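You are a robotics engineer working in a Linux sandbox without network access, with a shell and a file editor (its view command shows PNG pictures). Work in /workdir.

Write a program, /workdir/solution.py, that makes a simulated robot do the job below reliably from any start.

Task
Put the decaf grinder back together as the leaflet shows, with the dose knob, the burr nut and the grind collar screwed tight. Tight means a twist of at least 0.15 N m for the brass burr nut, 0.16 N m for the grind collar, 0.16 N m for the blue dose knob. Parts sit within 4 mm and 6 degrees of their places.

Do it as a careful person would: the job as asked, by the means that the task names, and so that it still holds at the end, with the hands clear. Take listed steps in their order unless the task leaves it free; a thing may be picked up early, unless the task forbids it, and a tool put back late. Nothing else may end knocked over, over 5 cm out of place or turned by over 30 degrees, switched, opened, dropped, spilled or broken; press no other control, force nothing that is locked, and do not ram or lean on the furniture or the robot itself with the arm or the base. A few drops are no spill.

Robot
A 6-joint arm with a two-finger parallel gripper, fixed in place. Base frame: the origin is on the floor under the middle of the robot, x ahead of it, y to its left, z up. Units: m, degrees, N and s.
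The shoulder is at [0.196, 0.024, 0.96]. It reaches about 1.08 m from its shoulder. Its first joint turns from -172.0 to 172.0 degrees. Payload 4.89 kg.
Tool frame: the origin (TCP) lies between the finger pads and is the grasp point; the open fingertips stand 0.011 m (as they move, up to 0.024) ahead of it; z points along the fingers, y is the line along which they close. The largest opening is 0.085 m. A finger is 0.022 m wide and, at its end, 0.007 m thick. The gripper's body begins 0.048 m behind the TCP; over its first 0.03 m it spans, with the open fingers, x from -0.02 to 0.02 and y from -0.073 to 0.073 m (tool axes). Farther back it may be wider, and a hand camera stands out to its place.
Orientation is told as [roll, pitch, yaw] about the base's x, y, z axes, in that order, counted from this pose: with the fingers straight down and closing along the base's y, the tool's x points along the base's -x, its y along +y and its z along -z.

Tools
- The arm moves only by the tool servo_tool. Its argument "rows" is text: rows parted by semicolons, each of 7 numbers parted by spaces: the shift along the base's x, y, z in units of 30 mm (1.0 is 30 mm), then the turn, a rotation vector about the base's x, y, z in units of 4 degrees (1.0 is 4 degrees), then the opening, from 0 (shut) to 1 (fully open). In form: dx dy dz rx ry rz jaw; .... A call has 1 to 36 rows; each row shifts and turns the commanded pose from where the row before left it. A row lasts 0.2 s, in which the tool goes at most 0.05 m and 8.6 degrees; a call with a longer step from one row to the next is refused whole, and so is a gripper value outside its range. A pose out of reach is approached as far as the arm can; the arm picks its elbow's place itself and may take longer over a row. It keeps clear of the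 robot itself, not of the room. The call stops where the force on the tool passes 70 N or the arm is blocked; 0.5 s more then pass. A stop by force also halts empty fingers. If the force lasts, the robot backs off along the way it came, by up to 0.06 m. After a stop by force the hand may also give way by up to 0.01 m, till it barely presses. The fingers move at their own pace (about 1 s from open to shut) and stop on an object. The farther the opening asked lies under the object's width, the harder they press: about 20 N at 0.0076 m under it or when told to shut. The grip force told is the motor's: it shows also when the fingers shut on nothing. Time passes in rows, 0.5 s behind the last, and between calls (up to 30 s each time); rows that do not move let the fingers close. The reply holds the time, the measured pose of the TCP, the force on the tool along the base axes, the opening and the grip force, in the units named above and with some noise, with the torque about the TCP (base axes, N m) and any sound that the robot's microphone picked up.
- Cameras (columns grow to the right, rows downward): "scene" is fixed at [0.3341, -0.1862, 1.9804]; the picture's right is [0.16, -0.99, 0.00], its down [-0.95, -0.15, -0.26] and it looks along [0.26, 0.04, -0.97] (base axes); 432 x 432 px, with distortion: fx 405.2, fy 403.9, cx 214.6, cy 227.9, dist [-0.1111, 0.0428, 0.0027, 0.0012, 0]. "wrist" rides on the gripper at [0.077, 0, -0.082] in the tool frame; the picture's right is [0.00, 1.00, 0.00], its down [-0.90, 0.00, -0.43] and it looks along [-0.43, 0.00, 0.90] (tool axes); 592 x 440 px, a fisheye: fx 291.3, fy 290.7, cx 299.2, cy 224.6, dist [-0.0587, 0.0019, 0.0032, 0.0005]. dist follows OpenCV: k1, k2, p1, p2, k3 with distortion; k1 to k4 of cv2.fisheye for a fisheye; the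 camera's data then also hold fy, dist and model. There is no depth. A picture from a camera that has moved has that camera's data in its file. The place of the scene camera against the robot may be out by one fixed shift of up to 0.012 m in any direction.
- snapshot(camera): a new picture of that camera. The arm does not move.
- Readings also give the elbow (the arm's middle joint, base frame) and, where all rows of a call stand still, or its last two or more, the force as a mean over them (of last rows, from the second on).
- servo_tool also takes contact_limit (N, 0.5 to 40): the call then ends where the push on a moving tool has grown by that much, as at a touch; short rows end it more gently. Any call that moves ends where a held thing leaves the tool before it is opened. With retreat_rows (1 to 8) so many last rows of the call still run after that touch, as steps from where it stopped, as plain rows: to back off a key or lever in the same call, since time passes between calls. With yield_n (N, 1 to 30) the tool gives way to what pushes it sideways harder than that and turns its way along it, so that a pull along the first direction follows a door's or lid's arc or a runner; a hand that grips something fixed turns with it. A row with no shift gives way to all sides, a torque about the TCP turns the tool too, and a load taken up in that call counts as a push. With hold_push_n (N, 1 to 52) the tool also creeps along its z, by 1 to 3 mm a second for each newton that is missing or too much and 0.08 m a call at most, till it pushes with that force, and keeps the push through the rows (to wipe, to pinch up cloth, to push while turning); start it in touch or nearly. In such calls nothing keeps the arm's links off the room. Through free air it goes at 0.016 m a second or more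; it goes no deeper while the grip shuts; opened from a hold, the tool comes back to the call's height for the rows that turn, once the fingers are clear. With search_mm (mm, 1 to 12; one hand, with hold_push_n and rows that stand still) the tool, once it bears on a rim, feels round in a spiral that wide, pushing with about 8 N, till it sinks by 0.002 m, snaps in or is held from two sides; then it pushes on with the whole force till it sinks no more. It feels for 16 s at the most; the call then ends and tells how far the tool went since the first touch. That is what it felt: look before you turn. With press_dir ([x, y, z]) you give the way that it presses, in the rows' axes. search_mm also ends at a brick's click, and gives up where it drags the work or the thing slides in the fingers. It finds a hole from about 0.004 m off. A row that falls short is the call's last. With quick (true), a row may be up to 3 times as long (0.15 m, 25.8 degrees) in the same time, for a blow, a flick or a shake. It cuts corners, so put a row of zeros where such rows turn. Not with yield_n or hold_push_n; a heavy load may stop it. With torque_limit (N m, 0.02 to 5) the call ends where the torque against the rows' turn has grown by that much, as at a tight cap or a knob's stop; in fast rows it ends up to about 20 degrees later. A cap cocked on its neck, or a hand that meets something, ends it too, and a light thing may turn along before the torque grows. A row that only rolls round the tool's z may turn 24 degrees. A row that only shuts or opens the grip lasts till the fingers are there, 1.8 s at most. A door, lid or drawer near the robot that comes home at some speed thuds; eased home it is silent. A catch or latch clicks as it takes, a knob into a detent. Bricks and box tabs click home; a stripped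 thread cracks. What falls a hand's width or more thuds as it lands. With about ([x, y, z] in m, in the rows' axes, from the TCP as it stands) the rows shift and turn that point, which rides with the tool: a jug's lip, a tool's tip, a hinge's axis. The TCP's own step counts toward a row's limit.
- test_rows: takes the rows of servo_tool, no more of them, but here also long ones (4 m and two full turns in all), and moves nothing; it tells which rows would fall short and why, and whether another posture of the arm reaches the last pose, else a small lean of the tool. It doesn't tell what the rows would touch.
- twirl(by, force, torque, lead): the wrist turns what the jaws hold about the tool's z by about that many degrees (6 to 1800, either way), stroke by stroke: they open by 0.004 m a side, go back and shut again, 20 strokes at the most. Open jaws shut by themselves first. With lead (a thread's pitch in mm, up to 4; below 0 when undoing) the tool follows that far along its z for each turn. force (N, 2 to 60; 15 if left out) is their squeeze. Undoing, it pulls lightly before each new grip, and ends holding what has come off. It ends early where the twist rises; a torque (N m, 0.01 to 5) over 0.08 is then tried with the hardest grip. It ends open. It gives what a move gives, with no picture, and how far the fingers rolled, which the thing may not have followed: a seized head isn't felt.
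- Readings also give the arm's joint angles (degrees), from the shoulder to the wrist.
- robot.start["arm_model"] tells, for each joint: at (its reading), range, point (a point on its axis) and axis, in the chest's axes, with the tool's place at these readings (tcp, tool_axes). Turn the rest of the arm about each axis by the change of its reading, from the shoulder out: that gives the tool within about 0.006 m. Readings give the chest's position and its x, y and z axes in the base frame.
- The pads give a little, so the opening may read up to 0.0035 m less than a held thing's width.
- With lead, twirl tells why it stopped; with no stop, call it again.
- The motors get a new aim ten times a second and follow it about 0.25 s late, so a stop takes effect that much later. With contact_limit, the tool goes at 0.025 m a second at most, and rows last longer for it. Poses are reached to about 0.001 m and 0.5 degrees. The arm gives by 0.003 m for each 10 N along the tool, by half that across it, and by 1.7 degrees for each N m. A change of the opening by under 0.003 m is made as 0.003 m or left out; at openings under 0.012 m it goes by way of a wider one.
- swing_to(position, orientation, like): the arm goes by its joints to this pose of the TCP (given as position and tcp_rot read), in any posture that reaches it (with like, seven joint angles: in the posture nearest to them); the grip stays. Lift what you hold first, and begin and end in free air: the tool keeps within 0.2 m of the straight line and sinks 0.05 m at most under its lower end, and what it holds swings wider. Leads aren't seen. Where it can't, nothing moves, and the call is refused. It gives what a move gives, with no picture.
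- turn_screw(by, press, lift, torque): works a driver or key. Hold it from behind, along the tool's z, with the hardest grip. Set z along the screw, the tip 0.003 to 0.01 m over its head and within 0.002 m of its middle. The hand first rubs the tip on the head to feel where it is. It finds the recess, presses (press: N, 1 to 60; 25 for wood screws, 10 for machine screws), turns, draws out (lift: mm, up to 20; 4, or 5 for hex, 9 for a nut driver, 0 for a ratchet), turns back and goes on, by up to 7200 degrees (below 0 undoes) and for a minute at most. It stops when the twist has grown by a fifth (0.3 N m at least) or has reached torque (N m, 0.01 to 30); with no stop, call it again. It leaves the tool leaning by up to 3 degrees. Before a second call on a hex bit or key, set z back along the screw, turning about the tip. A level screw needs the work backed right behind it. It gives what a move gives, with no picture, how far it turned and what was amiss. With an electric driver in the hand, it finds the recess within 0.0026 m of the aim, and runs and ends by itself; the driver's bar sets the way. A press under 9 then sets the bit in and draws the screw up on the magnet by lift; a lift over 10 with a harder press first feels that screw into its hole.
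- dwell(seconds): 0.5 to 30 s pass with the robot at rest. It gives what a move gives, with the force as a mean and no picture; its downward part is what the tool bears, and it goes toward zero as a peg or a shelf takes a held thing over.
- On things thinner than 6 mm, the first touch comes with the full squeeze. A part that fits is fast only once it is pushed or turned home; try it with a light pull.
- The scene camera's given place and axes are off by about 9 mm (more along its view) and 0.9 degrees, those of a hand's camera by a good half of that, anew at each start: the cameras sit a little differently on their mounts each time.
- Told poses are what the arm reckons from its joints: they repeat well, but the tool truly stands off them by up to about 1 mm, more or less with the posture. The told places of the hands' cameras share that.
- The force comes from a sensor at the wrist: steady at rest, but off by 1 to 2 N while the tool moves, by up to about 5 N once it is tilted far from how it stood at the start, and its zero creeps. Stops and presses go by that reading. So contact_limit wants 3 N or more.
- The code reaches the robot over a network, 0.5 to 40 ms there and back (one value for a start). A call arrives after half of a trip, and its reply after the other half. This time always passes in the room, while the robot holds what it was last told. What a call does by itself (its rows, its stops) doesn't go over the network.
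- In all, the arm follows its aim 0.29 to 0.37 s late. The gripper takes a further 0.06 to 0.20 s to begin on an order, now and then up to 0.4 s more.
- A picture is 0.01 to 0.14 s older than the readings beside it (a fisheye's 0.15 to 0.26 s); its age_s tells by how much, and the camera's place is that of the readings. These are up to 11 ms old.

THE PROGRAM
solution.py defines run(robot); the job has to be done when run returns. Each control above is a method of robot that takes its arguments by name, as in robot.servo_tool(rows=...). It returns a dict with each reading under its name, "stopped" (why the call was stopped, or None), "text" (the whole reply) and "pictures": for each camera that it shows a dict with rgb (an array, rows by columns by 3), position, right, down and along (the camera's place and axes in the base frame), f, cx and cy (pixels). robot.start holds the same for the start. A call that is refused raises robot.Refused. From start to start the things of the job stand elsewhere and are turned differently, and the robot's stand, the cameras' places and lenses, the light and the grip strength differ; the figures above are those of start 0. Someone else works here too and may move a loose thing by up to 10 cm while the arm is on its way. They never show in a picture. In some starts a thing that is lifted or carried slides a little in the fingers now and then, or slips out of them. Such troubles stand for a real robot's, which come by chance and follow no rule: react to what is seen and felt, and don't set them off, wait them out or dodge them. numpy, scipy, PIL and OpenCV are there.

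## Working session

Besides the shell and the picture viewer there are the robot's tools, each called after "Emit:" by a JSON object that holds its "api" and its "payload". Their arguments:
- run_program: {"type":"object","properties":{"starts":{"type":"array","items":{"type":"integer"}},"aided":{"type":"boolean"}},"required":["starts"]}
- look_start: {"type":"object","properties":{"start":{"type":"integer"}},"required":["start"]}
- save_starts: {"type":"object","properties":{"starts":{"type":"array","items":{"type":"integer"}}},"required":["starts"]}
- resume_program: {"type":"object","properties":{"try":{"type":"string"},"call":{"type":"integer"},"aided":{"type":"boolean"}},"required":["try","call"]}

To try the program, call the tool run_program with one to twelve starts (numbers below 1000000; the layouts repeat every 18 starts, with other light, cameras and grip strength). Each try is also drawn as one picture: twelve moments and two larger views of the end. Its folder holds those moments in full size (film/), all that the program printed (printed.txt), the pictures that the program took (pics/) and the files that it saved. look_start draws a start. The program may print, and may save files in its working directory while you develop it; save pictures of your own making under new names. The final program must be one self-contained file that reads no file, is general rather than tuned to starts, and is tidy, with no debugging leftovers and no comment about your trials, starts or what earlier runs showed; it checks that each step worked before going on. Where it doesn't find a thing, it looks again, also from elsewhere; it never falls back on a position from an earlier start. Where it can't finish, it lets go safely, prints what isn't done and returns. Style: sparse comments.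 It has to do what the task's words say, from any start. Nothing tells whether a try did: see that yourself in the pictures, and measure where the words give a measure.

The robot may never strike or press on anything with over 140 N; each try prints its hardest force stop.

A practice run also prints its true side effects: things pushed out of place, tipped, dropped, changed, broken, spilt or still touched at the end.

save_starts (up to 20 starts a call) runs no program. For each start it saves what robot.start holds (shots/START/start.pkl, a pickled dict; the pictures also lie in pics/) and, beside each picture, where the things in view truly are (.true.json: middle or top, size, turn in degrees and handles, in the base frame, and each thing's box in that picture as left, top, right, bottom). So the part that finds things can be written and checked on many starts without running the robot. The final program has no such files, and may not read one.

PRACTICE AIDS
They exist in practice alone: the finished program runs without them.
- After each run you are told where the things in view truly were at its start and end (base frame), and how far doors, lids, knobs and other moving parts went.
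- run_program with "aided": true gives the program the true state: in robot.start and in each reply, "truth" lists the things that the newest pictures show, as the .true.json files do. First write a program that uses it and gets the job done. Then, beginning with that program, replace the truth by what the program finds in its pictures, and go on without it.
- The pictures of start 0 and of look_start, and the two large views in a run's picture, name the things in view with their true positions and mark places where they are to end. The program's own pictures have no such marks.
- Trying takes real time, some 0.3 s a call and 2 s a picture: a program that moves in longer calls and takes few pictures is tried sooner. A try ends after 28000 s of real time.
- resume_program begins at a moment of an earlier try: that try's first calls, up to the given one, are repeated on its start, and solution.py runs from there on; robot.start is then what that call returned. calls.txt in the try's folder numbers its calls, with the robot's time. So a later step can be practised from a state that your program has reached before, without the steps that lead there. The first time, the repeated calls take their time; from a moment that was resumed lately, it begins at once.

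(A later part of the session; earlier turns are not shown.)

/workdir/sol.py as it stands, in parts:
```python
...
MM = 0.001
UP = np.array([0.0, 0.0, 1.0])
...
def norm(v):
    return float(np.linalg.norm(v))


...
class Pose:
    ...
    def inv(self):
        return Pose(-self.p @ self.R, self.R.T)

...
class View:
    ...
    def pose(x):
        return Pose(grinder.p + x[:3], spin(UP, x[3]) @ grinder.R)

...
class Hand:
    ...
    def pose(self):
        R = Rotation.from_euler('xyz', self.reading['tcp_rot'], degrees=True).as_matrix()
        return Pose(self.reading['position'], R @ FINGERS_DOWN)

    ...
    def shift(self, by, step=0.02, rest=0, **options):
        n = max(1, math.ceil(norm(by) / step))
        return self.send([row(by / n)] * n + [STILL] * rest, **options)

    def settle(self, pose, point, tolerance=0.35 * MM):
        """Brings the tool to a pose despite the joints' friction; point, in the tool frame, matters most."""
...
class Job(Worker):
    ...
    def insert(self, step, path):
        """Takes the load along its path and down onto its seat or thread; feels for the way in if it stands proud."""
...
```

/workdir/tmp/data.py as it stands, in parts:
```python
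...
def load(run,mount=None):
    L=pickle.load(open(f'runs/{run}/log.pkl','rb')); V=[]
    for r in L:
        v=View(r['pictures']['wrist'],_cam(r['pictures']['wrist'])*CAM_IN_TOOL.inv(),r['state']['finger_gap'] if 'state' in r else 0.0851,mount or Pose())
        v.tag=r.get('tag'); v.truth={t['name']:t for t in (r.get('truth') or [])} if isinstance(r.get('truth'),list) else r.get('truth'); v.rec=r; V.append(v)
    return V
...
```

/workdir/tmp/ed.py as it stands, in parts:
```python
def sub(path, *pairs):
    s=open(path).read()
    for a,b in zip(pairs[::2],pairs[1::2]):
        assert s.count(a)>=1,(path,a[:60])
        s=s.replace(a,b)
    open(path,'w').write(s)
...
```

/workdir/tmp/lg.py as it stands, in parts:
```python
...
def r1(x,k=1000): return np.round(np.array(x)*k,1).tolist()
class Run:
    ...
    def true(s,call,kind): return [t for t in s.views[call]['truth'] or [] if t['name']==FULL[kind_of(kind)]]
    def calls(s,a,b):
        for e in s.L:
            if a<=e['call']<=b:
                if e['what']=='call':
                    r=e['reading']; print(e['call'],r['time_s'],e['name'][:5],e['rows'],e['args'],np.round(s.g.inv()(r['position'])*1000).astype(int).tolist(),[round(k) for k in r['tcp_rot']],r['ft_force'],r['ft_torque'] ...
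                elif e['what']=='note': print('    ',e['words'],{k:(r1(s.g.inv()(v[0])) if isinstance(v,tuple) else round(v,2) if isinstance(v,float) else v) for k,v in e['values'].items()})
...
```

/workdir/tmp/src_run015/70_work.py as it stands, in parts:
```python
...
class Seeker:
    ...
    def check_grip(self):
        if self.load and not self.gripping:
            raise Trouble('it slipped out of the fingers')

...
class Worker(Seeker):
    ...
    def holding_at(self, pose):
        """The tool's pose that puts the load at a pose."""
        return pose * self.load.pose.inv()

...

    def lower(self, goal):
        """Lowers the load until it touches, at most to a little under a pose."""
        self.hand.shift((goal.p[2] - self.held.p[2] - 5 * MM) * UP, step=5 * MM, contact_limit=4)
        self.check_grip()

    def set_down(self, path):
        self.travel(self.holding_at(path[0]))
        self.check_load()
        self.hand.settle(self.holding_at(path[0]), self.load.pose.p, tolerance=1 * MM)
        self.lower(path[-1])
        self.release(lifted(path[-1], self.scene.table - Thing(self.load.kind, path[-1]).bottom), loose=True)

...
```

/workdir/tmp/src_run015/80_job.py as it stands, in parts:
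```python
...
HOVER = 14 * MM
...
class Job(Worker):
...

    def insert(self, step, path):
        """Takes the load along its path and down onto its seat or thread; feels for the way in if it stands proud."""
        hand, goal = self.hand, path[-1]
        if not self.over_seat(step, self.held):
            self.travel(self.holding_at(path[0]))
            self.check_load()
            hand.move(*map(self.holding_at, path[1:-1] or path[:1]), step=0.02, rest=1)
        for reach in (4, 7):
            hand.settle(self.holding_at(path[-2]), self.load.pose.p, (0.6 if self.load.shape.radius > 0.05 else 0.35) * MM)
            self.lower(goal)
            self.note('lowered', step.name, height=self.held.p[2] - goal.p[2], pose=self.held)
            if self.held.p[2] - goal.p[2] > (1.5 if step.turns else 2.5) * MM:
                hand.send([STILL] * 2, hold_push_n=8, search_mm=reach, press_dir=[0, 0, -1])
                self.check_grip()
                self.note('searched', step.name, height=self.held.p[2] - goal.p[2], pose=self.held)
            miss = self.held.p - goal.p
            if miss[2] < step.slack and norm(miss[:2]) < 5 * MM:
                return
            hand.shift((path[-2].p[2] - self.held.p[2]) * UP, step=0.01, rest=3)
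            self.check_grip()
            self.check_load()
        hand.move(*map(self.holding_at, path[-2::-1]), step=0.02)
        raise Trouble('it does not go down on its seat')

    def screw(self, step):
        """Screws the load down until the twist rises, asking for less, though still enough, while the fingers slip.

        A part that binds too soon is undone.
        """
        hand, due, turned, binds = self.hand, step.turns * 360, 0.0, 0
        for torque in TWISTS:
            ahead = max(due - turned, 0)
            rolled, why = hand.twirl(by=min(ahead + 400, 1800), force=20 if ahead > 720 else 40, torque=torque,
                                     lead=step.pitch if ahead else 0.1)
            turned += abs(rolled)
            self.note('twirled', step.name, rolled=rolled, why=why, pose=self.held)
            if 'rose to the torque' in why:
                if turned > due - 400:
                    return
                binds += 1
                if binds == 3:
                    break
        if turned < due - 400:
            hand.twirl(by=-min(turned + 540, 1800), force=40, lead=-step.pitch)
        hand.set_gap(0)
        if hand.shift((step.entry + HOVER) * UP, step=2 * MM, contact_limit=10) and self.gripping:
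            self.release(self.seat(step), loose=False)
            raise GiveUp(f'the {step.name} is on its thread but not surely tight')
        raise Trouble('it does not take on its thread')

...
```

```bash
cd /workdir && python3 - <<'EOF'
import sys; sys.path.insert(0,'tmp')
from lg import *
R=Run('015_start75')
for c in (405,407,418,420):
    print(c,R.true(c,'collar'), r1(R.g.inv()(R.views[c]['tool'][0])))
print([e['reading']['gripper_force'] for e in R.L if e['what']=='call' and e['call'] in (404,406,412,413,426)])
print(R.g.p)
for e in R.L:
    if e['what']=='call' and e['call'] in (413,414,428): print(e['reading']['stopped'])
EOF
cat src/47_scene.py
```

```text
405 [{'name': 'grind collar', 'centre': [0.823, 0.249, 0.769], 'size': [0.118, 0.118, 0.058], 'yaw': -96.0, 'tilt': 0, 'foot_top_z': [0.74, 0.798]}] [52.7, 298.5, 61.8]
407 [{'name': 'grind collar', 'centre': [0.77, -0.05, 1.02], 'size': [0.118, 0.118, 0.058], 'yaw': -110.0, 'tilt': 0, 'foot_top_z': [0.991, 1.049]}] [-0.1, -0.3, 312.8]
418 [{'name': 'grind collar', 'centre': [0.77, -0.05, 0.953], 'size': [0.118, 0.118, 0.058], 'yaw': -108.0, 'tilt': 0, 'foot_top_z': [0.924, 0.982]}] [42.2, -142.3, 341.8]
420 [{'name': 'grind collar', 'centre': [0.77, -0.05, 0.953], 'size': [0.118, 0.118, 0.058], 'yaw': -108.0, 'tilt': 0, 'foot_top_z': [0.924, 0.982]}] [7.0, 96.7, 342.6]
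[22.5, 21.7, 21.4, 21.0, 22.0]
[ 0.76934656 -0.04909144  0.73899218]
stopped in row 2: it sank and bears again, or is held from two sides; the commanded pose is now the measured one
stopped in row 5: the held thing left the tool; the commanded pose is now the measured one
stopped in row 5: the held thing left the tool; the commanded pose is now the measured one
SUPPORTS = {'board': ('pin', 'spring'), 'stand': ('hopper',)}
BY_SIZE = (('board', 'pan', 'ring', 'doser lid', 'burr', 'carrier', 'collar', 'hopper', 'hopper lid', 'star'),
           ('stand', 'sweeper', 'knob', 'nut', 'pin', 'guard'), ('spring',))
BACKGROUND = ('leaflet', 'wall')
BOARD_TOP = 8 * MM
TABLE = np.array([(-0.29, 0.39), (-0.59, 0.59)])
PLAUSIBLE, SURE = 0.38, 0.5


def kind_of(name):
    return name.rstrip(' 123')


def resting(shape, R):
    """A shape's pose with the orientation R, on the table and over the origin."""
    return Pose(-(R @ shape.middle) * (1, 1, 0) - (shape.corners @ R.T)[:, 2].min() * UP, R)


def ways_to_rest(kind, tilt):
    """The poses in which a thing rests on the table at a tilt."""
    shape = SHAPES[kind]
    period = PERIODS.get(kind, 1) if tilt == 0 else 180 if kind in REVERSIBLE else 360
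    step = min(math.degrees(4.5 * MM / shape.radius), 15) * (2 if tilt and shape.radius > 30 * MM else 1)
    return [resting(shape, spin(UP, yaw) @ spin((0, 1, 0), tilt)) for yaw in np.arange(0, period, step)]


@functools.cache
def ways_to_lean(kind):
    """Poses at all the tilts in which a thing may be left after a fall."""
    shape = SHAPES[kind]
    step = 30 if shape.radius < 20 * MM else 10 if kind in ('ring', 'doser lid', 'hopper lid', 'collar') else 15
    most = {'pan': 30, 'pin': 180, 'guard': 120, 'hopper': 120}.get(kind, 90)
    turns = [spin(UP, yaw) @ spin((0, 1, 0), tilt) @ spin(UP, roll)
             for tilt in range(0, most + 1, step) for roll in range(0, PERIODS.get(kind, 1), step)
             for yaw in np.linspace(0, 360, int(360 / step * math.sin(math.radians(tilt))) + 1, endpoint=False)]
    return [resting(shape, R) for R in turns]


def footprint(points):
    return cv2.convexHull(np.float32(points[:, :2]))


def inside(outline, p):
    """How far a point lies inside a footprint."""
    return cv2.pointPolygonTest(outline, tuple(p[:2]), True)


class Thing:
    """A thing at a pose. It is perched if it rests on more than the table, the board or the stand."""

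    def __init__(self, kind, pose, loose=True, perched=False, score=0.0):
        self.kind, self.shape, self.pose = kind, SHAPES[kind], pose
        self.loose, self.perched, self.score = loose, perched, score

    @property
    def centre(self):
        return self.pose(self.shape.middle)

    @property
    def corners(self):
        return self.pose(self.shape.corners)

    @property
    def bottom(self):
        return self.corners[:, 2].min()

    @property
    def stable_tilt(self):
        return min((0, *TILTS.get(self.kind, ())), key=lambda tilt: abs(tilt - self.pose.tilt))

    @property
    def askew(self):
        return abs(self.stable_tilt - self.pose.tilt)

    def like(self, pose):
        """The one among the thing's equivalent poses that is nearest to a given pose."""
        own = self.reversed().pose if self.kind in REVERSIBLE and self.pose.axis @ pose.axis < 0 else self.pose
        roll = heading(own.R.T @ pose.R[:, 0])
        return own * Pose(R=spin(UP, roll - wrap(roll, PERIODS.get(self.kind, 1))))

    def reversed(self):
        return Thing(self.kind, self.pose.turned(spin(self.pose.R[:, 1], 180), self.centre), self.loose, self.perched)

    def levelled(self):
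        """The pose, tipped to the nearest tilt at which the thing rests on a level top."""
        return self.pose.turned(spin(toward(heading(self.pose.axis) + 90), self.stable_tilt - self.pose.tilt), self.centre)

    def distance(self, P):
        return self.shape.distance((P - self.pose.p) @ self.pose.R)

    def gap_to(self, other):
        return other.distance(self.pose(thinned(self.shape.skin, 1500))).min()

    def clashes(self, other):
        """Whether the two take up the same room, by more than a rough find explains."""
        if self.kind in SUPPORTS.get(other.kind, ()) or other.kind in SUPPORTS.get(self.kind, ()):
            return False
        pairs = [(self, other), (other, self)][:1 + other.loose]
        if other.loose and not any(k.perched or k.pose.tilt > 20 or k.kind == 'board' for k in (self, other)):
            return any(inside(footprint(a.corners), b.centre) > -0.6 * inside(footprint(b.corners), b.centre)
                       for a, b in pairs)
        return any(a.gap_to(b) < -4.5 * MM for a, b in pairs) or norm(self.centre - other.centre) < 10 * MM


class Scene:
    """Where the things stand, as far as is known."""

    def __init__(self, grinder):
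        self.frame, self.table = grinder, grinder.p[2]
        self.things = {kind: Thing(kind, grinder, loose=False) for kind in ('grinder', *BACKGROUND)}
        self.phantoms = []
        x, y = np.meshgrid(np.arange(-0.26, 0.14, 0.02), np.arange(-0.58, 0.58, 0.02))
        self.tabletop = grinder(np.c_[x.ravel(), y.ravel(), 0 * x.ravel()])

    def distances(self, points, radii, skip=(), within=0.025):
        """How far some balls are from each of the things that they come near."""
        found = {}
        for name, thing in self.things.items():
            near = np.linalg.norm(points - thing.centre, axis=1) - radii < thing.shape.radius + within
            if name not in skip and near.any():
                found[name] = min(within, (thing.distance(points[near]) - radii[near]).min())
        return found

    def hidden(self, thing, eye):
        """The share of a thing that the others hide from an eye."""
        P = thinned(thing.corners, 30)
        rays = P[:, None] + np.linspace(0.03, 0.9, 30)[:, None] * (eye - P)[:, None]
        blocked = [(other.distance(rays) < -1 * MM).any(1) for other in self.things.values()
                   if other is not thing and other.kind not in BACKGROUND and not other.shape.clear]
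        return np.any(blocked, axis=0).mean()

    def neighbours(self, name, within):
        """The loose parts around a thing, the nearest first."""
        gaps = {other: self.things[name].gap_to(thing) for other, thing in self.things.items()
                if thing.loose and other != name and other not in SUPPORTS}
        return sorted((other for other in gaps if gaps[other] < within), key=gaps.get)

    def patch_around(self, p):
        return np.clip(self.frame.inv()(p)[:2, None] + (-0.2, 0.2), TABLE[:, :1], TABLE[:, 1:])

    def floors(self, thing):
        """The heights of the table, the board or the stand that a thing may rest on where it is."""
        board = self.things.get('board')
        within = inside(footprint(board.corners), thing.centre) if board and thing.kind not in SUPPORTS else -1
        rises = [0] * (within < 4 * MM) + [BOARD_TOP] * (within > -4 * MM)
        return self.table + np.array(rises + [5 * MM] * (thing.kind == 'hopper' and thing.pose.tilt < 10))

    def mask(self, view, skip=(), level=None, edges=True):
        """Closes the parts of a picture that show known things; or only their edges and what rises well above a level."""
        covered = np.zeros_like(view.free)
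        for name, thing in self.things.items():
            if name not in skip and name not in BACKGROUND:
                solids = [k for k in thing.shape.solids[name in SUPPORTS:]
                          if level is None or thing.pose(k.hull)[:, 2].max() > level + 15 * MM]
                view.paint(solids, thing.pose, covered, level or 0.0)
                if edges and len(solids) < len(thing.shape.solids):
                    view.draw(thing.shape, thing.pose, covered)
        if edges:
            view.draw(TABLE_TOP, self.frame, covered)
        view.open = view.free * (1 - cv2.dilate(covered, np.ones((3, 3), np.uint8)))

    def unmask(self, view, name, thing=None, edges=False):
        """Closes the parts of a picture where other things may hide this one."""
        thing = thing or self.things[name]
        raised = thing.perched or thing.bottom > self.table + 14 * MM
        self.mask(view, [name], thing.corners[:, 2].max() if raised else None, edges)

    def examine(self, thing, views, trust=0.0):
        """The thing as it fits the views best near its pose, with a score for how well it shows."""
        kind, shape = thing.kind, thing.shape
        views = best_views(views, thinned(thing.corners, 60))
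        if not views:
            return Thing(kind, thing.pose, perched=thing.perched)
        if kind == 'spring':
            return self.examine_spring(thing, views)
        fits = []
        if thing.perched:
            thing = Thing(kind, refine(shape, thing.pose, views, (8, 6, 4, 3, 2, 1.5), 4 * MM, 6))
            thing = thing.reversed() if kind in REVERSIBLE and thing.pose.tilt > 90 else thing
            fits = [(thing.pose, True, -0.05)]
            thing = Thing(kind, thing.levelled()) if thing.askew < 12 else None
            if thing:
                fits.append((refine(shape, thing.pose, views, rise=4 * MM), True, -0.025))
        for rise in self.floors(thing) - thing.bottom if thing else ():
            if abs(rise) < 5 * MM or not fits:
                fits.append((refine(shape, lifted(thing.pose, rise), views), False, 0))
        best = max((Thing(kind, pose, perched=perched, score=likeness(shape, pose, views, trust) + handicap)
                    for pose, perched, handicap in fits), key=lambda fit: fit.score)
        if kind not in PERIODS and best.pose.tilt < 0.5:
            best.pose = Pose(best.pose.p, self.frame.R)
        return best

    def examine_spring(self, thing, views):
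        fits = []
        for z, perched in [(z, False) for z in self.floors(thing) if abs(z - thing.bottom) < 10 * MM] + [(thing.bottom, True)] * thing.perched:
            poses = [Pose((*thing.centre[:2], z), self.frame.R) * k for tilt in (0, 90) for k in ways_to_rest('spring', tilt)]
            score, pose = match_outline(thing.shape, poses, views, rises=np.arange(-6, 7, 2) * MM if perched else (0,))
            fits.append(Thing('spring', pose, perched=perched, score=score - 0.02 * perched))
        return max(fits, key=lambda fit: fit.score)

    def rate(self, thing, view):
        """How well one picture shows a thing at its pose."""
        if thing.kind == 'spring':
            return match_outline(thing.shape, [thing.pose], [view], reach=2 * MM)[0]
        return likeness(thing.shape, thing.pose, [view], TRUST)

    def find(self, names, views, patch=TABLE):
        """Looks for things that rest on a patch of the table; the large ones first, to mask them."""
        for kinds in BY_SIZE:
            for count in (3, 8):
                wanted = [name for name in names if kind_of(name) in kinds and name not in self.things]
                if wanted:
                    for view in views:
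                        self.mask(view, edges='spring' not in kinds)
                    sweep, found = Sweep(views, self.frame, *patch), []
                    for kind in sorted(set(map(kind_of, wanted))):
                        rises = (0, BOARD_TOP) if kind in SUPPORTS['board'] else (0,)
                        for tilts in [(0, 90)] if kind == 'spring' else [(tilt,) for tilt in (0, *TILTS.get(kind, ()))]:
                            poses = [lifted(k, z) for tilt in tilts for k in ways_to_rest(kind, tilt) for z in rises]
                            found += self.propose(kind, sweep, poses, count + 3 * (kind == 'spring'), perched=False)
                    self.admit(wanted, found)

    def propose(self, kind, sweep, poses, count, perched):
        for rough, pose in sweep.candidates(SHAPES[kind], poses, count):
            thing = self.examine(Thing(kind, pose, perched=perched), sweep.views)
            shown = max(view.shows(thinned(thing.corners, 100)).mean() for view in sweep.views)
            thing.score = (thing.score * rough - 0.08 if kind == 'spring' else thing.score) * ramp(shown, 0.1, 0.6)
            yield thing

    def storeys(self, patch, margin):
        """The heights over a patch of the table on which something may lie, each with the patch that it spans."""
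        found = {(0, 0, 0): patch}
        for name, thing in self.things.items():
            for solid in thing.shape.solids if name not in BACKGROUND else ():
                P = self.frame.inv()(thing.pose(solid.hull))
                span = np.clip(np.c_[P.min(0) - margin, P.max(0) + margin][:2], patch[:, :1], patch[:, 1:])
                if np.ptp(P[:, :2], axis=0).min() > 15 * MM and np.ptp(span, axis=1).min() > margin:
                    found.setdefault((round(P[:, 2].max() / 0.008) * 0.008, *np.round(P.mean(0)[:2] / 0.05)), span)
        return [(key[0], span) for key, span in found.items()]

    def find_perched(self, name, views, patch):
        """Looks for a thing at any tilt, on the table or on other things; keeps the better of this find and the last."""
        kind, last = kind_of(name), self.things.pop(name, None)
        found, shape = [last] * bool(last), SHAPES[kind]
        poses = [k for tilt in (0, 90) for k in ways_to_rest(kind, tilt)] if kind == 'spring' else ways_to_lean(kind)
        for height, span in self.storeys(patch, 0.5 * shape.radius):
            for view in views:
                self.mask(view, level=self.table + height + min(shape.height, 20 * MM), edges=kind != 'spring')
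            hanging = [lifted(k, height - k.p[2]) for k in poses if k.tilt < 50 and 8 * MM < k.p[2] < height]
            found += self.propose(kind, Sweep(views, self.frame, *span), [lifted(k, height) for k in poses] + hanging,
                                  2 if height else 5, perched=True)
        self.admit([name], found)

    def find_lost(self, name, views, patch):
        """The likeliest find for a thing that may have fallen, or None."""
        self.find([name], views, patch)
        if name not in self.things or self.things[name].score < SURE:
            self.find_perched(name, views, patch)
        return self.things.pop(name, None)

    def admit(self, names, found):
        """Takes the best of some finds, as far as they can be real, for the things of these names."""
        for thing in sorted(found, key=lambda thing: -thing.score):
            name = next((n for n in names if kind_of(n) == thing.kind and n not in self.things), None)
            if name and thing.score > PLAUSIBLE and self.possible(thing):
                self.things[name] = thing

    def possible(self, thing):
        """Whether a find is borne by something, takes no other thing's room, and is no print or known phantom."""
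        others = [other for name, other in self.things.items() if name not in BACKGROUND]
        steady = thing.kind in PERIODS or thing.askew < 12
        borne = steady and abs(thing.bottom - self.table) < 6 * MM or min(map(thing.gap_to, others)) < 8 * MM
        printed = self.things['leaflet'].distance(thing.centre) < -25 * MM
        refuted = any(k.kind == thing.kind and norm(k.centre - thing.centre) < 12 * MM for k in self.phantoms)
        return borne and not printed and not refuted and not any(map(thing.clashes, others))
```

```bash
cd /workdir && python3 - <<'EOF'
import sys; sys.path.insert(0,'tmp')
from ed import *
sub('src/80_job.py',
'''    def insert(self, step, path):''',
'''    def caught(self, step):
        """Whether the load is held by its thread against a light pull."""
        return bool(step.turns and self.hand.shift(16 * MM * UP, step=2 * MM, contact_limit=12) and self.gripping)

    def insert(self, step, path):''',
'''rest=1)
        for reach in (4, 7):
            hand.settle(self.holding_at(path[-2]), self.load.pose.p, (0.6 if self.load.shape.radius > 0.05 else 0.35) * MM)
''',
'''rest=1)
        elif self.caught(step):
            return
        for reach in (4, 7):
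            self.align(path[-2], (0.6 if self.load.shape.radius > 0.05 else 0.35) * MM)
''',
'''norm(miss[:2]) < 5 * MM:
                return
''','''norm(miss[:2]) < 5 * MM or self.caught(step):
                return
''',
'''        if hand.shift((step.entry + HOVER) * UP, step=2 * MM, contact_limit=10) and self.gripping:
''','''        if self.caught(step):
''')
sub('src/70_work.py',
'''    def lower(self, goal):''','''    def align(self, pose, tolerance):
        self.check_grip()
        self.hand.settle(self.holding_at(pose), self.load.pose.p, tolerance)
        self.check_grip()

    def lower(self, goal):''',
'''        self.hand.settle(self.holding_at(path[0]), self.load.pose.p, tolerance=1 * MM)
''','''        self.align(path[0], 1 * MM)
''')
EOF
python3 - <<'EOF' | cut -c1-250
import sys; sys.path.insert(0,'tmp')
from lg import *
R=Run('015_start65')
c=[e['call'] for e in R.states if e['name']=='spring 3'][0]
R.calls(c,c+32)
print()
R=Run('015_start75')
R.calls(315,350)
EOF
```

```text
231 748.0 servo 1 {} [-22, 38, 266] [0, 0, -60] [0.0, -0.6, -0.8] [0.1, 0.01, 0.0] 19.6  
232 751.1 servo 11 {} [32, 225, 116] [0, 0, 2] [1.0, -0.7, -0.1] [0.08, 0.13, 0.0] 19.3  
234 753.7 servo 9 {} [-1, 152, 115] [0, 0, 47] [0.5, -0.4, -0.2] [0.06, 0.07, -0.01] 19.3  
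236 755.4 servo 5 {} [-83, 163, 75] [0, 0, 47] [0.3, -1.2, 0.2] [0.18, 0.03, 0.01] 19.3  
     ('sight', 'spring 3') {'score': 0.97, 'newest': 0.98, 'pose': [-40.6, 109.1, 0.0], 'old': [-40.6, 109.4, 0.0], 'perched': False}
     ('stray', 'pin') {'score': 0.67}
238 762.6 servo 19 {} [-41, 112, 60] [-2, 0, 15] [-3.1, 8.5, 4.2] [-0.87, -0.33, 0.06] 25.6  
     ('sight', 'spring 3') {'score': 0.97, 'newest': 0.98, 'pose': [-40.6, 108.8, 0.0], 'old': [-40.6, 109.1, 0.0], 'perched': False}
240 763.9 servo 2 {} [-41, 112, 59] [-2, 0, 15] [-4.3, 15.9, 7.4] [-1.47, -0.49, 0.17] 25.6  
241 765.0 servo 2 {} [-42, 112, 60] [-1, 0, 15] [-9.1, 24.9, 9.5] [-2.21, -0.99, 0.16] 25.2  
242 766.0 servo 2 {} [-42, 112, 60] [-1, 0, 15] [-12.9, 36.6, 12.1] [-3.24, -1.16, 0.22] 24.8  
243 767.1 servo 2 {} [-41, 112, 59] [-2, 0, 15] [-17.0, 44.9, 15.3] [-4.06, -1.38, 0.18] 24.8  
244 768.2 servo 2 {} [-41, 112, 60] [-1, 0, 15] [-19.0, 52.1, 17.2] [-4.55, -1.67, 0.26] 24.8  
245 769.3 servo 8 {'contact_limit': 5} [-40, 110, 58] [-3, 0, 15] [-2.3, 5.6, 3.4] [-0.5, -0.18, -0.06] 25.6 stopped in row 3: the force on the tool changed by as much a 
246 770.1 servo 1 {} [-41, 111, 59] [-2, -1, 15] [-1.7, 4.3, 1.2] [-0.34, -0.13, -0.01] 25.2  
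247 772.0 servo 6 {} [-42, 112, 109] [-2, 0, 15] [0.1, -0.8, -0.7] [0.12, 0.01, -0.01] 25.6  
248 775.7 servo 14 {} [33, 225, 116] [0, 0, 2] [0.3, -0.3, -0.2] [0.03, 0.06, 0.01] 25.2  
250 778.3 servo 9 {} [-1, 152, 114] [0, 0, 47] [-0.2, -0.8, -0.7] [0.14, -0.02, 0.01] 25.2  
252 780.0 servo 5 {} [-83, 161, 75] [0, 0, 47] [0.5, -0.4, -0.7] [0.07, 0.06, -0.01] 25.2  
     ('sight', 'spring 3') {'score': 0.97, 'newest': 0.99, 'pose': [-40.6, 109.4, 0.0], 'old': [-40.6, 108.8, 0.0], 'perched': False}
     ('stray', 'pin') {'score': 0.67}
254 790.3 servo 34 {} [-42, 109, 58] [0, 0, -120] [0.4, -0.7, -0.1] [0.1, 0.05, 0.02] 25.2  
     ('sight', 'spring 3') {'score': 0.97, 'newest': 0.97, 'pose': [-40.6, 109.1, 0.0], 'old': [-40.6, 109.4, 0.0], 'perched': False}
256 791.6 servo 2 {} [-40, 109, 58] [0, 0, -120] [0.4, -0.6, 0.2] [0.08, 0.04, 0.01] 25.2  
257 793.7 servo 7 {'contact_limit': 5} [-40, 109, 28] [0, 0, -120] [0.1, -0.1, -0.5] [0.03, 0.03, 0.02] 25.2  
258 795.0 servo 1 {} [-40, 109, 28] [0, 0, -120] [0.4, -0.4, -0.2] [0.06, 0.07, 0.02] 11.5  
     ('gripped', 'spring 3') {'pose': [-40.4, 109.0, 0.0], 'old': [-40.4, 109.0, 0.0], 'tool': [-40.2, 109.3, 28.7]}
260 800.6 servo 24 {} [-22, -38, 253] [0, 0, -120] [0.4, 0.1, -0.2] [0.0, 0.07, 0.01] 11.5  
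261 801.7 servo 2 {} [-22, -37, 253] [0, 0, -120] [0.7, -0.5, -0.9] [0.07, 0.12, 0.0] 11.5  
262 802.8 servo 2 {} [-22, -38, 253] [0, 0, -120] [0.5, -0.1, -1.0] [0.03, 0.08, 0.0] 11.5  
263 805.4 servo 9 {'contact_limit': 4} [-21, -38, 217] [0, 0, -120] [0.5, -0.6, -0.1] [0.1, 0.05, 0.02] 11.2 stopped in row 9: the force on the tool changed by as much a 
     ('lowered', 'spring 3') {'height': np.float64(0.0), 'pose': [-21.6, -38.5, 187.8]}

315 966.7 servo 1 {} [44, 1, 267] [0, 0, -15] [-1.8, 0.0, -0.3] [-0.02, -0.23, 0.01] 19.7  
316 970.7 servo 16 {} [-170, 161, 75] [0, 0, 5] [-1.5, 0.0, 0.4] [0.0, -0.23, 0.02] 19.7  
318 972.6 servo 6 {} [-178, 288, 75] [0, 0, 4] [-1.8, -0.4, 0.4] [0.03, -0.25, 0.02] 19.7  
320 974.3 servo 5 {} [-125, 227, 76] [0, 0, 4] [-1.7, 0.6, 0.4] [-0.11, -0.23, 0.0] 19.7  
     ('sight', 'spring 2') {'score': 0.95, 'newest': 0.96, 'pose': [-187.1, 223.1, 8.0], 'old': [-187.4, 223.4, 8.0], 'perched': False}
     ('stray', 'pin') {'score': 0.84}
322 978.0 servo 5 {} [-188, 224, 66] [0, 0, 0] [-1.3, 0.1, 0.5] [-0.01, -0.18, 0.01] 25.5  
     ('sight', 'spring 2') {'score': 0.94, 'newest': 0.94, 'pose': [-187.1, 222.8, 8.0], 'old': [-187.1, 223.1, 8.0], 'perched': False}
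324 979.2 servo 2 {} [-187, 223, 67] [0, 0, 0] [-1.3, 0.3, 0.1] [-0.04, -0.19, 0.01] 25.5  
325 981.4 servo 8 {'contact_limit': 5} [-186, 223, 36] [0, 0, 0] [-1.8, -0.2, 1.3] [0.04, -0.25, 0.02] 25.5  
326 982.9 servo 1 {} [-186, 223, 36] [0, 0, 0] [-2.1, -0.2, 0.9] [0.03, -0.29, 0.02] 0.0  
327 984.1 servo 1 {} [-186, 223, 36] [0, 0, 0] [-1.8, 0.0, 0.9] [0.0, -0.24, 0.02] 24.9  
328 985.0 servo 1 {} [-186, 223, 36] [0, 0, 0] [-1.8, -0.2, 1.1] [0.03, -0.24, 0.02] 24.9  
329 986.9 servo 6 {} [-187, 223, 86] [0, 0, 0] [-1.6, 0.0, -0.1] [0.0, -0.22, 0.01] 24.9  
330 988.6 servo 5 {} [-169, 160, 75] [0, 0, 4] [-2.0, 0.4, 0.7] [-0.05, -0.26, 0.01] 24.9  
332 990.5 servo 6 {} [-179, 287, 76] [0, 0, 4] [-1.6, -0.6, 0.6] [0.07, -0.24, 0.01] 24.9  
334 992.2 servo 5 {} [-124, 227, 74] [0, 0, 5] [-1.9, 0.0, 0.3] [-0.01, -0.27, 0.03] 24.9  
     ('sight', 'spring 2') {'score': 0.17, 'newest': 0.13, 'pose': [-189.1, 209.9, 13.6], 'old': [-187.1, 222.8, 8.0], 'perched': False}
336 994.7 servo 8 {} [-218, 133, 220] [0, 0, 0] [-1.5, -0.2, 0.2] [0.01, -0.2, 0.0] 24.9  
338 996.8 servo 7 {} [-77, 223, 220] [0, 0, 0] [-1.8, -0.8, 0.7] [0.1, -0.24, 0.01] 24.9  
340 998.9 servo 7 {} [-217, 312, 221] [0, 0, 0] [-1.5, -0.6, 0.1] [0.09, -0.23, 0.01] 24.9  Traceback (most recent call last):
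  File "<stdin>", line 8, in <module>
  File "/workdir/tmp/lg.py", line 32, in calls
    elif e['what']=='note': print('    ',e['words'],{k:(r1(s.g.inv()(v[0])) if isinstance(v,tuple) else round(v,2) if isinstance(v,float) else v) for k,v in e['values'].items()})
                                                           ~~~~~~~~~^^^^^^
  File "/workdir/sol.py", line 80, in __call__
    return np.asarray(points, float) @ self.R.T + self.p
           ~~~~~~~~~~~~~~~~~~~~~~~~~~^~~~~~~~~~
ValueError: matmul: Input operand 0 does not have enough dimensions (has 0, gufunc core with signature (n?,k),(k,m?)->(n?,m?) requires 1)
```

```bash
cd /workdir && cat src/60_plan.py src/50_arm.py src/40_grinder.py
```

```text
CELL = 0.01
GRID = np.stack(np.meshgrid(np.arange(-0.32, 0.42, CELL), np.arange(-0.62, 0.62, CELL)), -1)
# Where a thing may lie from the camera, ahead and aside for each unit of depth; each with a cost.
SIGHTS = ((0.1, 0, 0), (0.47, 0, 1.2), (0.45, 0.45, 1), (0.45, -0.45, 1), (0, 0.6, 1.5), (0, -0.6, 1.5))


def cheapest_walk(cost, a, b):
    """The rows and columns of the cheapest walk over a grid from cell a to cell b."""
    cells = np.arange(cost.size).reshape(cost.shape)
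    steps = ((cells[:-1], cells[1:], 1), (cells[:, :-1], cells[:, 1:], 1),
             (cells[:-1, :-1], cells[1:, 1:], 1.41), (cells[1:, :-1], cells[:-1, 1:], 1.41))
    i, j, length = np.hstack([[p.ravel(), q.ravel(), np.full(p.size, k)] for p, q, k in steps])
    i, j = i.astype(int), j.astype(int)
    graph = sparse.csr_matrix((length * (cost.flat[i] + cost.flat[j]), (i, j)), shape=(cost.size,) * 2)
    onward = dijkstra(graph, directed=False, indices=cells[b], return_predecessors=True)[1]
    walk = [cells[a]]
    while walk[-1] != cells[b]:
        walk.append(onward[walk[-1]])
    return np.unravel_index(walk, cost.shape)


def turning(a, b):
    """A cost for rolling the wrist from one posture to another."""
    return abs(b.twist - a.twist) / 60 + (b.twist / 120) ** 2 if b.sound else math.inf


class Planner:
    """Chooses grips and routes that keep the arm, the hand and its load clear of the things around."""

    def __init__(self, scene):
        self.scene, self.fumbled = scene, []

    def gaps(self, tool, gap, skip=(), load=None):
        """The distance from each thing nearby, and from the table."""
        points, radii = hand_balls(round(gap / MM))
        centres, sizes = Posture(tool).balls()
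        carried = np.zeros((0, 3)) if load is None else load.pose(thinned(load.shape.skin, 400))
        P = np.vstack([tool(points), centres, tool(carried)])
        r = np.r_[radii, sizes, np.zeros(len(carried))]
        return self.scene.distances(P, r, skip), (P[:, 2] - r).min() - self.scene.table

    def clear(self, poses, gap, load, margin, skip=()):
        """Whether the straight ways between the poses keep a margin from all things."""
        tools = poses[:1] + [tool for a, b in zip(poses, poses[1:]) for tool in between(a, b, step=0.02, turn=12)]
        return all(min(self.gaps(tool, gap, skip, load)[0].values(), default=1) > margin for tool in tools)

    def strain(self, tools, gaps, least, skip):
        """A cost for the tightness of some poses; infinite if one can't be taken."""
        worst = collections.defaultdict(lambda: 1.0)
        if not all(Posture(tool).sound for tool in tools):
            return math.inf
        for tool, gap in zip(tools, gaps):
            distances, height = self.gaps(tool, gap, skip)
            for name, distance in distances.items():
                worst[name] = min(worst[name], distance)
            if height < 0.8 * MM or any(d < least for name, d in distances.items() if name != 'leaflet'):
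                return math.inf
        leaflet = max(0.0, -worst.pop('leaflet', 0.0)) / MM
        return leaflet / 4 + sum(max(0.0, 12 - distance / MM) ** 2 for distance in worst.values()) / 15

    def picking(self, grip):
        """The cost of bringing the fingers around a thing and closing them."""
        load, width = grip.load, grip.load.hold.width
        for gap, back, least in ((grip.opening, 0, 0.8), (grip.opening, 0.02, 0.8), (load.hold.most, 0, 0)):
            points, radii = hand_balls(round(gap / MM))
            if (load.distance(points + (0, 0, tip_reach(width) - tip_reach(gap) - back)) - radii).min() < least * MM:
                return math.inf
        tools = [backed(grip.tool, d) for d in (0, 0, 0.02, 0.045)]
        tools += [within_reach(backed(grip.tool, 0.1)), within_reach(lifted(grip.tool, 0.03))]
        return self.strain(tools, [grip.opening, width] + [grip.opening] * 3 + [width], 2 * MM, [load.name])

    def placing(self, tools, load):
        """The cost of taking the load through the tool poses, and of letting go at the last."""
        hold, leave = load.hold, [backed(tools[-1], d) for d in (0, 0.02, 0.05)]
        cost = self.strain(leave + tools[::-1], [hold.free] * 3 + [hold.width] * len(tools), 0.8 * MM, [load.name])
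        if cost < math.inf and len(tools) > 2 and not self.clear(tools[:-1], hold.width, load, 2.5 * MM, [load.name]):
            return math.inf
        return cost

    def best_path(self, load, tool, paths, bound, known):
        """The cost and the path, out of some with their costs, that suit a load best; no path if none is under bound.

        known keeps the costs that were worked out before.
        """
        best, start, holder = (bound, None), Posture(tool), load.pose.inv()
        for cost, path in paths:
            end = path[-1] * holder
            if cost < best[0] and end.axis[2] < -0.3 and abs(end.R[2, 1]) < 0.6:
                cost += turning(start, Posture(end)) + angle_between(end.axis, -UP) / 9
                if cost < best[0]:
                    key = tuple(np.round(np.r_[load.hold.width, path[0].p, end.p, end.R.ravel() / 20] / MM))
                    if key not in known:
                        known[key] = self.placing([pose * holder for pose in path], load)
                    if cost + known[key] < best[0]:
                        best = (cost + known[key], path)
        return best

    def ranked(self, options, start):
        """Those of some grips that the arm can take, the likeliest first."""
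        options, posture = list(options), Posture(start)
        for grip in options:
            grip.cost += turning(posture, Posture(grip.tool)) + 15 * sum(map(grip.resembles, self.fumbled))
        return sorted((grip for grip in options if grip.cost < math.inf), key=lambda grip: grip.cost)

    def choose(self, options, paths):
        """The best of some grips, with the path to put the thing down by; or None."""
        best, tried, known = (math.inf, None), 0, {}
        for grip in options:
            if grip.cost >= best[0] or tried > 600:
                break
            if grip.strain is None:
                grip.strain = self.picking(grip)
            cost = grip.cost + grip.strain
            if cost < best[0]:
                tried += 20 if best[1] else 1
                extra, path = self.best_path(grip.load, grip.tool, paths, best[0] - cost, known)
                if path:
                    best = (cost + extra, (grip, path))
        return best[1]

    def free_spots(self, name, thing):
        """A few spots on the table with room around them, not far from a thing."""
        ring = np.array([toward(a) for a in range(0, 360, 30)] + [vec(0, 0)]) * thing.shape.radius * 0.8 + 5 * MM * UP
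        ranked, spots = [], []
        for p in self.scene.tabletop:
            x, y, _ = self.scene.frame.inv()(p)
            if 0.42 < norm((p - SHOULDER)[:2]) < 0.8 and x > -0.24 + thing.shape.radius and abs(y) < 0.5:
                distances = self.scene.distances(p + ring, np.zeros(len(ring)), [name], 0.12)
                room = min(min(distances.values(), default=1), 0.06)
                if room > 10 * MM:
                    ranked.append((norm(p - thing.centre) - 10 * room - 4 * distances.get('grinder', 0.12), p))
        for _, p in sorted(ranked, key=lambda pair: pair[0]):
            if len(spots) < 3 and all(norm(p - other) > 0.08 for other in spots):
                spots.append(p)
        return spots

    def awkwardness(self, name, thing):
        """How hard it would be to take a thing that was put down so, and to go on with it."""
        if thing.kind != 'pan' and thing.pose.tilt < 1:
            return 0.0
        lines = [line for line in closing_lines(thing) if abs(line[1][2]) < 0.1]
        steep = [grip for grip in grips(name, thing, lines, (22, -30, -52), OFFSETS[:3]) if grip.load.pose.axis[2] < -0.75]
        options = self.ranked(steep, Pose(thing.centre, tool_axes(heading(thing.centre - SHOULDER))))
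        return next(filter(math.isfinite, (grip.cost + self.picking(grip) for grip in options)), math.inf)

    def detours(self, name, thing):
        """Lists of paths to free spots where a part can be taken anew: upright, or else on its side."""
        spots = self.free_spots(name, thing)
        for tilt in [0] * (thing.kind != 'pin') + list(TILTS.get(thing.kind, ())):
            rest = resting(thing.shape, spin((0, 1, 0), tilt))
            for spot in spots:
                goals = [Pose(spot, spin(UP, yaw)) * rest for yaw in range(0, 360, 15)]
                costs = [self.awkwardness(name, Thing(thing.kind, goal)) for goal in goals]
                yield [(cost + drop, [lifted(goal, 0.025), lifted(goal, drop * MM)])
                       for drop in (0, 3, 6) for cost, goal in zip(costs, goals)]

    def plan_fitting(self, name, paths, start, square):
        """A grip on a thing with one of the paths, or None; a square grip lies along the thing's axis."""
        thing = self.scene.things[name]
        if (thing.pose.tilt if square else thing.askew) > 3:
            return None
        ways = ((0,), OFFSETS[:1]) if square else (LEANS, OFFSETS)
        return self.choose(self.ranked(grips(name, thing, closing_lines(thing), *ways), start), paths)

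    def plan_detour(self, name, start):
        """A grip on a thing with a path to a free spot, or None."""
        thing = self.scene.things[name]
        options = self.ranked(grips(name, thing, [*closing_lines(thing), *rough_lines(thing)]), start)
        return next(filter(None, (self.choose(options, paths) for paths in self.detours(name, thing))), None)

    def vantages(self, thing, gap, count):
        """Poses, clear of everything, from which the camera sees a thing well and from different sides."""
        low = 0.075 if thing.kind == 'spring' else 0.15
        above = vec(*thing.centre[:2], max(self.scene.table + low, thing.corners[:, 2].max() + low * 2 / 3))
        bearing, ways, chosen = Posture(Pose(above, FINGERS_DOWN)).bearing, [], []
        for rise, turn, (ahead, aside, cost) in itertools.product(np.arange(0, 0.3, 0.04), range(-90, 91, 45), SIGHTS):
            R, depth = tool_axes(bearing + turn), above[2] + rise - LENS[2] - thing.centre[2]
            tool = within_reach(Pose(above + R @ vec(depth * ahead - LENS[0], depth * aside) + rise * UP, R))
            ways.append((cost + rise / 0.04 + abs(turn) / 50, tool))

        @functools.cache
        def hindrance(tool):
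            return 8 * self.scene.hidden(thing, tool(LENS)) if self.clear([tool], gap, None, 20 * MM) else math.inf

        for _ in range(count):
            best = (math.inf, None)
            for cost, tool in sorted(ways, key=lambda way: way[0]):
                angles = [angle_between(tool(LENS) - thing.centre, k(LENS) - thing.centre) for k in chosen]
                cost += sum(max(0.0, 28 - angle) / 5 for angle in angles)
                if cost < best[0] and cost + hindrance(tool) < best[0]:
                    best = (cost + hindrance(tool), tool)
            if best[1] is None:
                raise Trouble(f'the {thing.kind} cannot be looked at')
            chosen.append(best[1])
        return chosen[::-1]

    def way_out(self, tool, gap, load):
        """The nearest pose, back along the fingers or to one side, from which the hand can rise straight up."""
        poses = [backed(tool, back) for back in (0, 0.03, 0.06, 0.1)]
        poses += [lifted(tool, 0.01).moved(d * toward(a)) for d in (0.04, 0.08, 0.12) for a in range(0, 360, 30) if load]
        for margin, pose in itertools.product((1.5 * MM, -3 * MM), map(within_reach, poses)):
            way = [lifted(tool, 4 * MM)] * bool(load) + [lifted(pose, 4 * MM), within_reach(lifted(pose, 0.15))]
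            if self.clear(way, gap, load, margin, ['leaflet', *SUPPORTS]):
                return pose
        return tool

    def route(self, start, goal, gap, load):
        """Waypoints from the start to the goal."""
        if not load and self.clear([start, goal], gap, load, 8 * MM):
            return [goal]
        a, b = self.way_out(start, gap, load), self.way_out(goal, gap, load)
        hanging = max(k.p[2] - self.gaps(k, gap, load=load)[1] for k in (a, b))
        ways = [(7 * MM, self.low_way(a, b, gap, load))] if load else []
        ways += [(18 * MM, [within_reach(lifted(k, max(0.0, z - k.p[2]))) for k in (a, b)])
                 for z in hanging + np.arange(0.12, 0.5, 0.02)]
        for margin, way in ways:
            if self.clear(way, gap, load, margin, ['wall']) and self.clear(way, gap, load, 1 * MM):
                poses = [start, a, *way, b, goal]
                return [k for last, k in zip(poses, poses[1:-1]) if norm(k.p - last.p) > 2 * MM] + [goal]
        raise Trouble('there is no clear way for the hand')

    def headroom(self, tools, gap, load):
        """For each cell of the grid, how high the load's centre has to be for the hand and the load to pass."""
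        relief = np.zeros(GRID.shape[:2], np.float32)
        for thing in self.scene.things.values():
            for solid in thing.shape.solids if thing.kind != 'wall' else ():
                P = self.scene.frame.inv()(thing.pose(solid.hull))
                cells = cv2.convexHull(np.int32(np.round((P[:, :2] - GRID[0, 0]) / CELL)))
                relief = np.maximum(relief, cv2.fillConvexPoly(0 * relief, cells, float(P[:, 2].max())))
        points, radii = hand_balls(round(gap / MM))
        balls = []
        for tool in tools:
            wrist, sizes = (k[-3:] for k in Posture(tool).balls())
            P = np.vstack([tool(points), wrist, tool(load.corners)]) - tool(load.centre)
            r = np.r_[radii, sizes, np.zeros(len(load.corners))]
            balls.append([np.hypot(P[:, 0], P[:, 1]) + r, r - P[:, 2]])
        reach, depth = np.hstack(balls)
        needs = [cv2.dilate(relief, cv2.getStructuringElement(cv2.MORPH_ELLIPSE, (2 * k + 7,) * 2))
                 + depth[reach >= k * CELL].max() for k in range(int(reach.max() / CELL) + 1)]
        return np.max(needs, axis=0) + 14 * MM

    def low_way(self, a, b, gap, load):
        """Waypoints that keep a load as near the bare table as the things on it allow, so that it cannot fall far."""
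        frame, axes = self.scene.frame, blend(a, b)[1]
        need = self.headroom([a] + between(a, b, step=1, turn=25), gap, load)
        ends = [frame.inv()(tool(load.centre)) for tool in (a, b)]
        brink = ramp(np.minimum(GRID - TABLE[:, 0], TABLE[:, 1] - GRID).min(2), 0.12, 0.0)
        cost = (1 + (need - need.min()) / 0.015) * (1 + 12 * brink)
        cells = [np.unravel_index(np.linalg.norm(GRID - p[:2], axis=2).argmin(), need.shape) for p in ends]
        walk = cheapest_walk(cost, *cells)
        P = np.c_[GRID[walk], ndimage.grey_closing(ndimage.maximum_filter1d(need[walk], 5), 9)]
        share = np.cumsum(1 / cost[walk]) / np.sum(1 / cost[walk])
        stops = [(vec(*p[:2], max(p[2], P[k, 2])), t) for p, k, t in zip(ends, (0, -1), (0, 1))]
        stops[1:1] = zip(P[2:-2:2], share[2:-2:2])
        return [within_reach(Pose(frame(p) - axes(t) @ load.centre, axes(t))) for p, t in stops]
SHOULDER = vec(0.06, 0, 0.96)
TWIST_RANGE = 168


class Posture:
    """How the arm stands, elbow up, for a pose of the tool."""
    UPPER, FORE = 0.425, 0.392

    def __init__(self, tool):
        self.wrist, self.axis = tool.p - 0.242 * tool.axis, tool.axis
        out = (self.wrist - SHOULDER) * (1, 1, 0)
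        self.bearing = heading(out) - math.degrees(math.asin(0.134 / max(norm(out), 0.134)))
        self.ahead, self.side = toward(self.bearing), toward(self.bearing + 90)
        back = unit(np.cross(self.side, tool.axis))
        self.knuckle = self.wrist + 0.1 * back
        self.span = math.hypot((self.knuckle - SHOULDER) @ self.ahead, self.knuckle[2] - SHOULDER[2])
        self.twist = math.degrees(math.atan2(np.cross(tool.R[:, 0], back) @ tool.axis, back @ tool.R[:, 0]))
        self.in_reach = 0.15 < self.span < self.UPPER + self.FORE - 0.008
        self.sound = self.in_reach and abs(self.twist) < TWIST_RANGE and abs(self.side @ tool.axis) < 0.9

    def balls(self):
        """Centres and radii of balls that cover the forearm and the wrist."""
        end = self.knuckle - 0.127 * self.side
        cosine = (self.UPPER ** 2 + self.span ** 2 - self.FORE ** 2) / (2 * self.UPPER * self.span)
        rise = math.asin((end[2] - SHOULDER[2]) / self.span) + math.acos(np.clip(cosine, -1, 1))
        elbow = SHOULDER + self.UPPER * (math.cos(rise) * self.ahead + math.sin(rise) * UP)
        centres = [*np.linspace(elbow, end, 8), (end + self.knuckle) / 2, self.knuckle, self.wrist,
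                   self.wrist + 0.06 * self.axis]
        return np.array(centres), np.array([48] * 7 + [60, 50, 62, 60, 46]) * MM


def within_reach(pose):
    """The pose, drawn toward the shoulder until the arm reaches it."""
    for _ in range(100):
        posture = Posture(pose)
        if posture.in_reach:
            break
        pose = pose.moved(posture.ahead * math.copysign(5 * MM, 0.5 - posture.span))
    return pose


def split_turn(R):
    """A tool orientation as the rotation vector that tips it and the yaw before that."""
    tip = unit(np.cross(-UP, R[:, 2])) * math.radians(angle_between(-UP, R[:, 2]))
    return tip, heading((cv2.Rodrigues(-tip)[0] @ R @ FINGERS_DOWN)[:, 0])


def blend(a, b):
    """The degrees of turn from pose a to b, and the tool's axes at any share of it; the wrist stays within its range."""
    tips, yaws = [], []
    for pose in (a, b):
        (tip, yaw), posture = split_turn(pose.R), Posture(pose)
        tips.append(tip)
        yaws.append(posture.bearing + posture.twist + wrap(yaw - posture.bearing - posture.twist))
    swing = math.degrees(norm(tips[1] - tips[0])) + abs(yaws[1] - yaws[0])
    return swing, lambda t: (cv2.Rodrigues(tips[0] + t * (tips[1] - tips[0]))[0]
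                             @ tool_axes(yaws[0] + t * (yaws[1] - yaws[0])))


def between(a, b, step=0.048, turn=8.0):
    """Poses that lead straight from a to b."""
    swing, axes = blend(a, b)
    n = max(1, math.ceil(norm(b.p - a.p) / step), math.ceil(swing / turn))
    return [Pose(a.p + t * (b.p - a.p), axes(t)) for t in np.arange(1, n + 1) / n]


def backed(tool, distance):
    return tool.moved(-distance * tool.axis)


def lifted(pose, height):
    return pose.moved(height * UP)
def find_grinder(view, table):
    """The rough pose of the teal base plate, from its outline on the table; None if it is not seen."""
    cell = 5 * MM
    x, y = np.meshgrid(np.arange(0.1, 1.3, cell), np.arange(-1.0, 1.0, cell))
    uv = view.project(np.stack([x, y, 0 * x + table + 15 * MM], -1))
    rgb = sample(view.soft, uv) ** 2
    seen = sample(view.free, uv, cv2.INTER_NEAREST) > 0
    white = np.percentile(rgb[seen], 85, axis=0)
    r, g, b = np.moveaxis(rgb / white, -1, 0)
    teal = (seen & (g > 1.15 * r + 0.01) & (b > 1.3 * r + 0.01) & (b > g) & (r < 0.5)).astype(np.float32)
    teal = np.maximum(teal, np.float32(0.6) * (seen & (r < 0.3) & (g > 0.95 * r)))
    light = (seen & (np.minimum(r, g) > 0.45)).astype(np.float32)
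    u, v = np.meshgrid(*[np.arange(-44, 45) * cell] * 2)
    best = (0.0, None, None)
    for yaw in range(-90, 90, 3):
        c, s, _ = toward(yaw)
        out = np.maximum(abs(u * c + v * s) - 155 * MM, abs(v * c - u * s) - 72 * MM)
        rim, around = (out < 0) & (out > -25 * MM), (out > 3 * MM) & (out < 25 * MM)
        score = (cv2.filter2D(teal - 0.5 * light, -1, rim / rim.sum())
                 + cv2.filter2D(0.5 * light - teal, -1, around / around.sum()))
        k = np.unravel_index(score.argmax(), score.shape)
        if score[k] > best[0]:
            best = (score[k], vec(x[k], y[k], table), yaw)
    if best[0] < 0.55:
        return None

    def edge_share(pose):
        target = (view, lambda q: view.camera.inv() * pose.moved(vec(*q)), GRINDER.outline, view.free)
        return fit_edges([target], (0, 0), (5 * MM, 5 * MM), (4, 2, 1.5))[1]

    return max((Pose(best[1] + toward(yaw) * 15 * MM, spin(UP, yaw)) for yaw in (best[2], best[2] + 180)),
               key=edge_share)


def calibrate(views, grinder):
    """The grinder's pose and the camera's error on its mount, from views of the grinder and the finger pads."""
    def mount(x):
        return Pose(x[4:7], cv2.Rodrigues(x[7:])[0])

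    def pose(x):
        return Pose(grinder.p + x[:3], spin(UP, x[3]) @ grinder.R)

    targets = []
    for v in views:
        targets += [(v, lambda q, v=v: (v.told * mount(q)).inv() * pose(q), GRINDER.outline, v.free),
                    (v, lambda q, v=v: (v.told * mount(q)).inv() * v.tool, lambda eye, v=v: pad_edges(v.gap), None)]
    spread = [8 * MM, 8 * MM, 5 * MM, 3] + [6 * MM] * 3 + [0.01] * 3
    x, share = fit_edges(targets, np.zeros(10), spread, (16, 14, 12, 10, 8, 6, 4, 3, 2, 1.5, 1.5))
    return pose(x), mount(x), share
```

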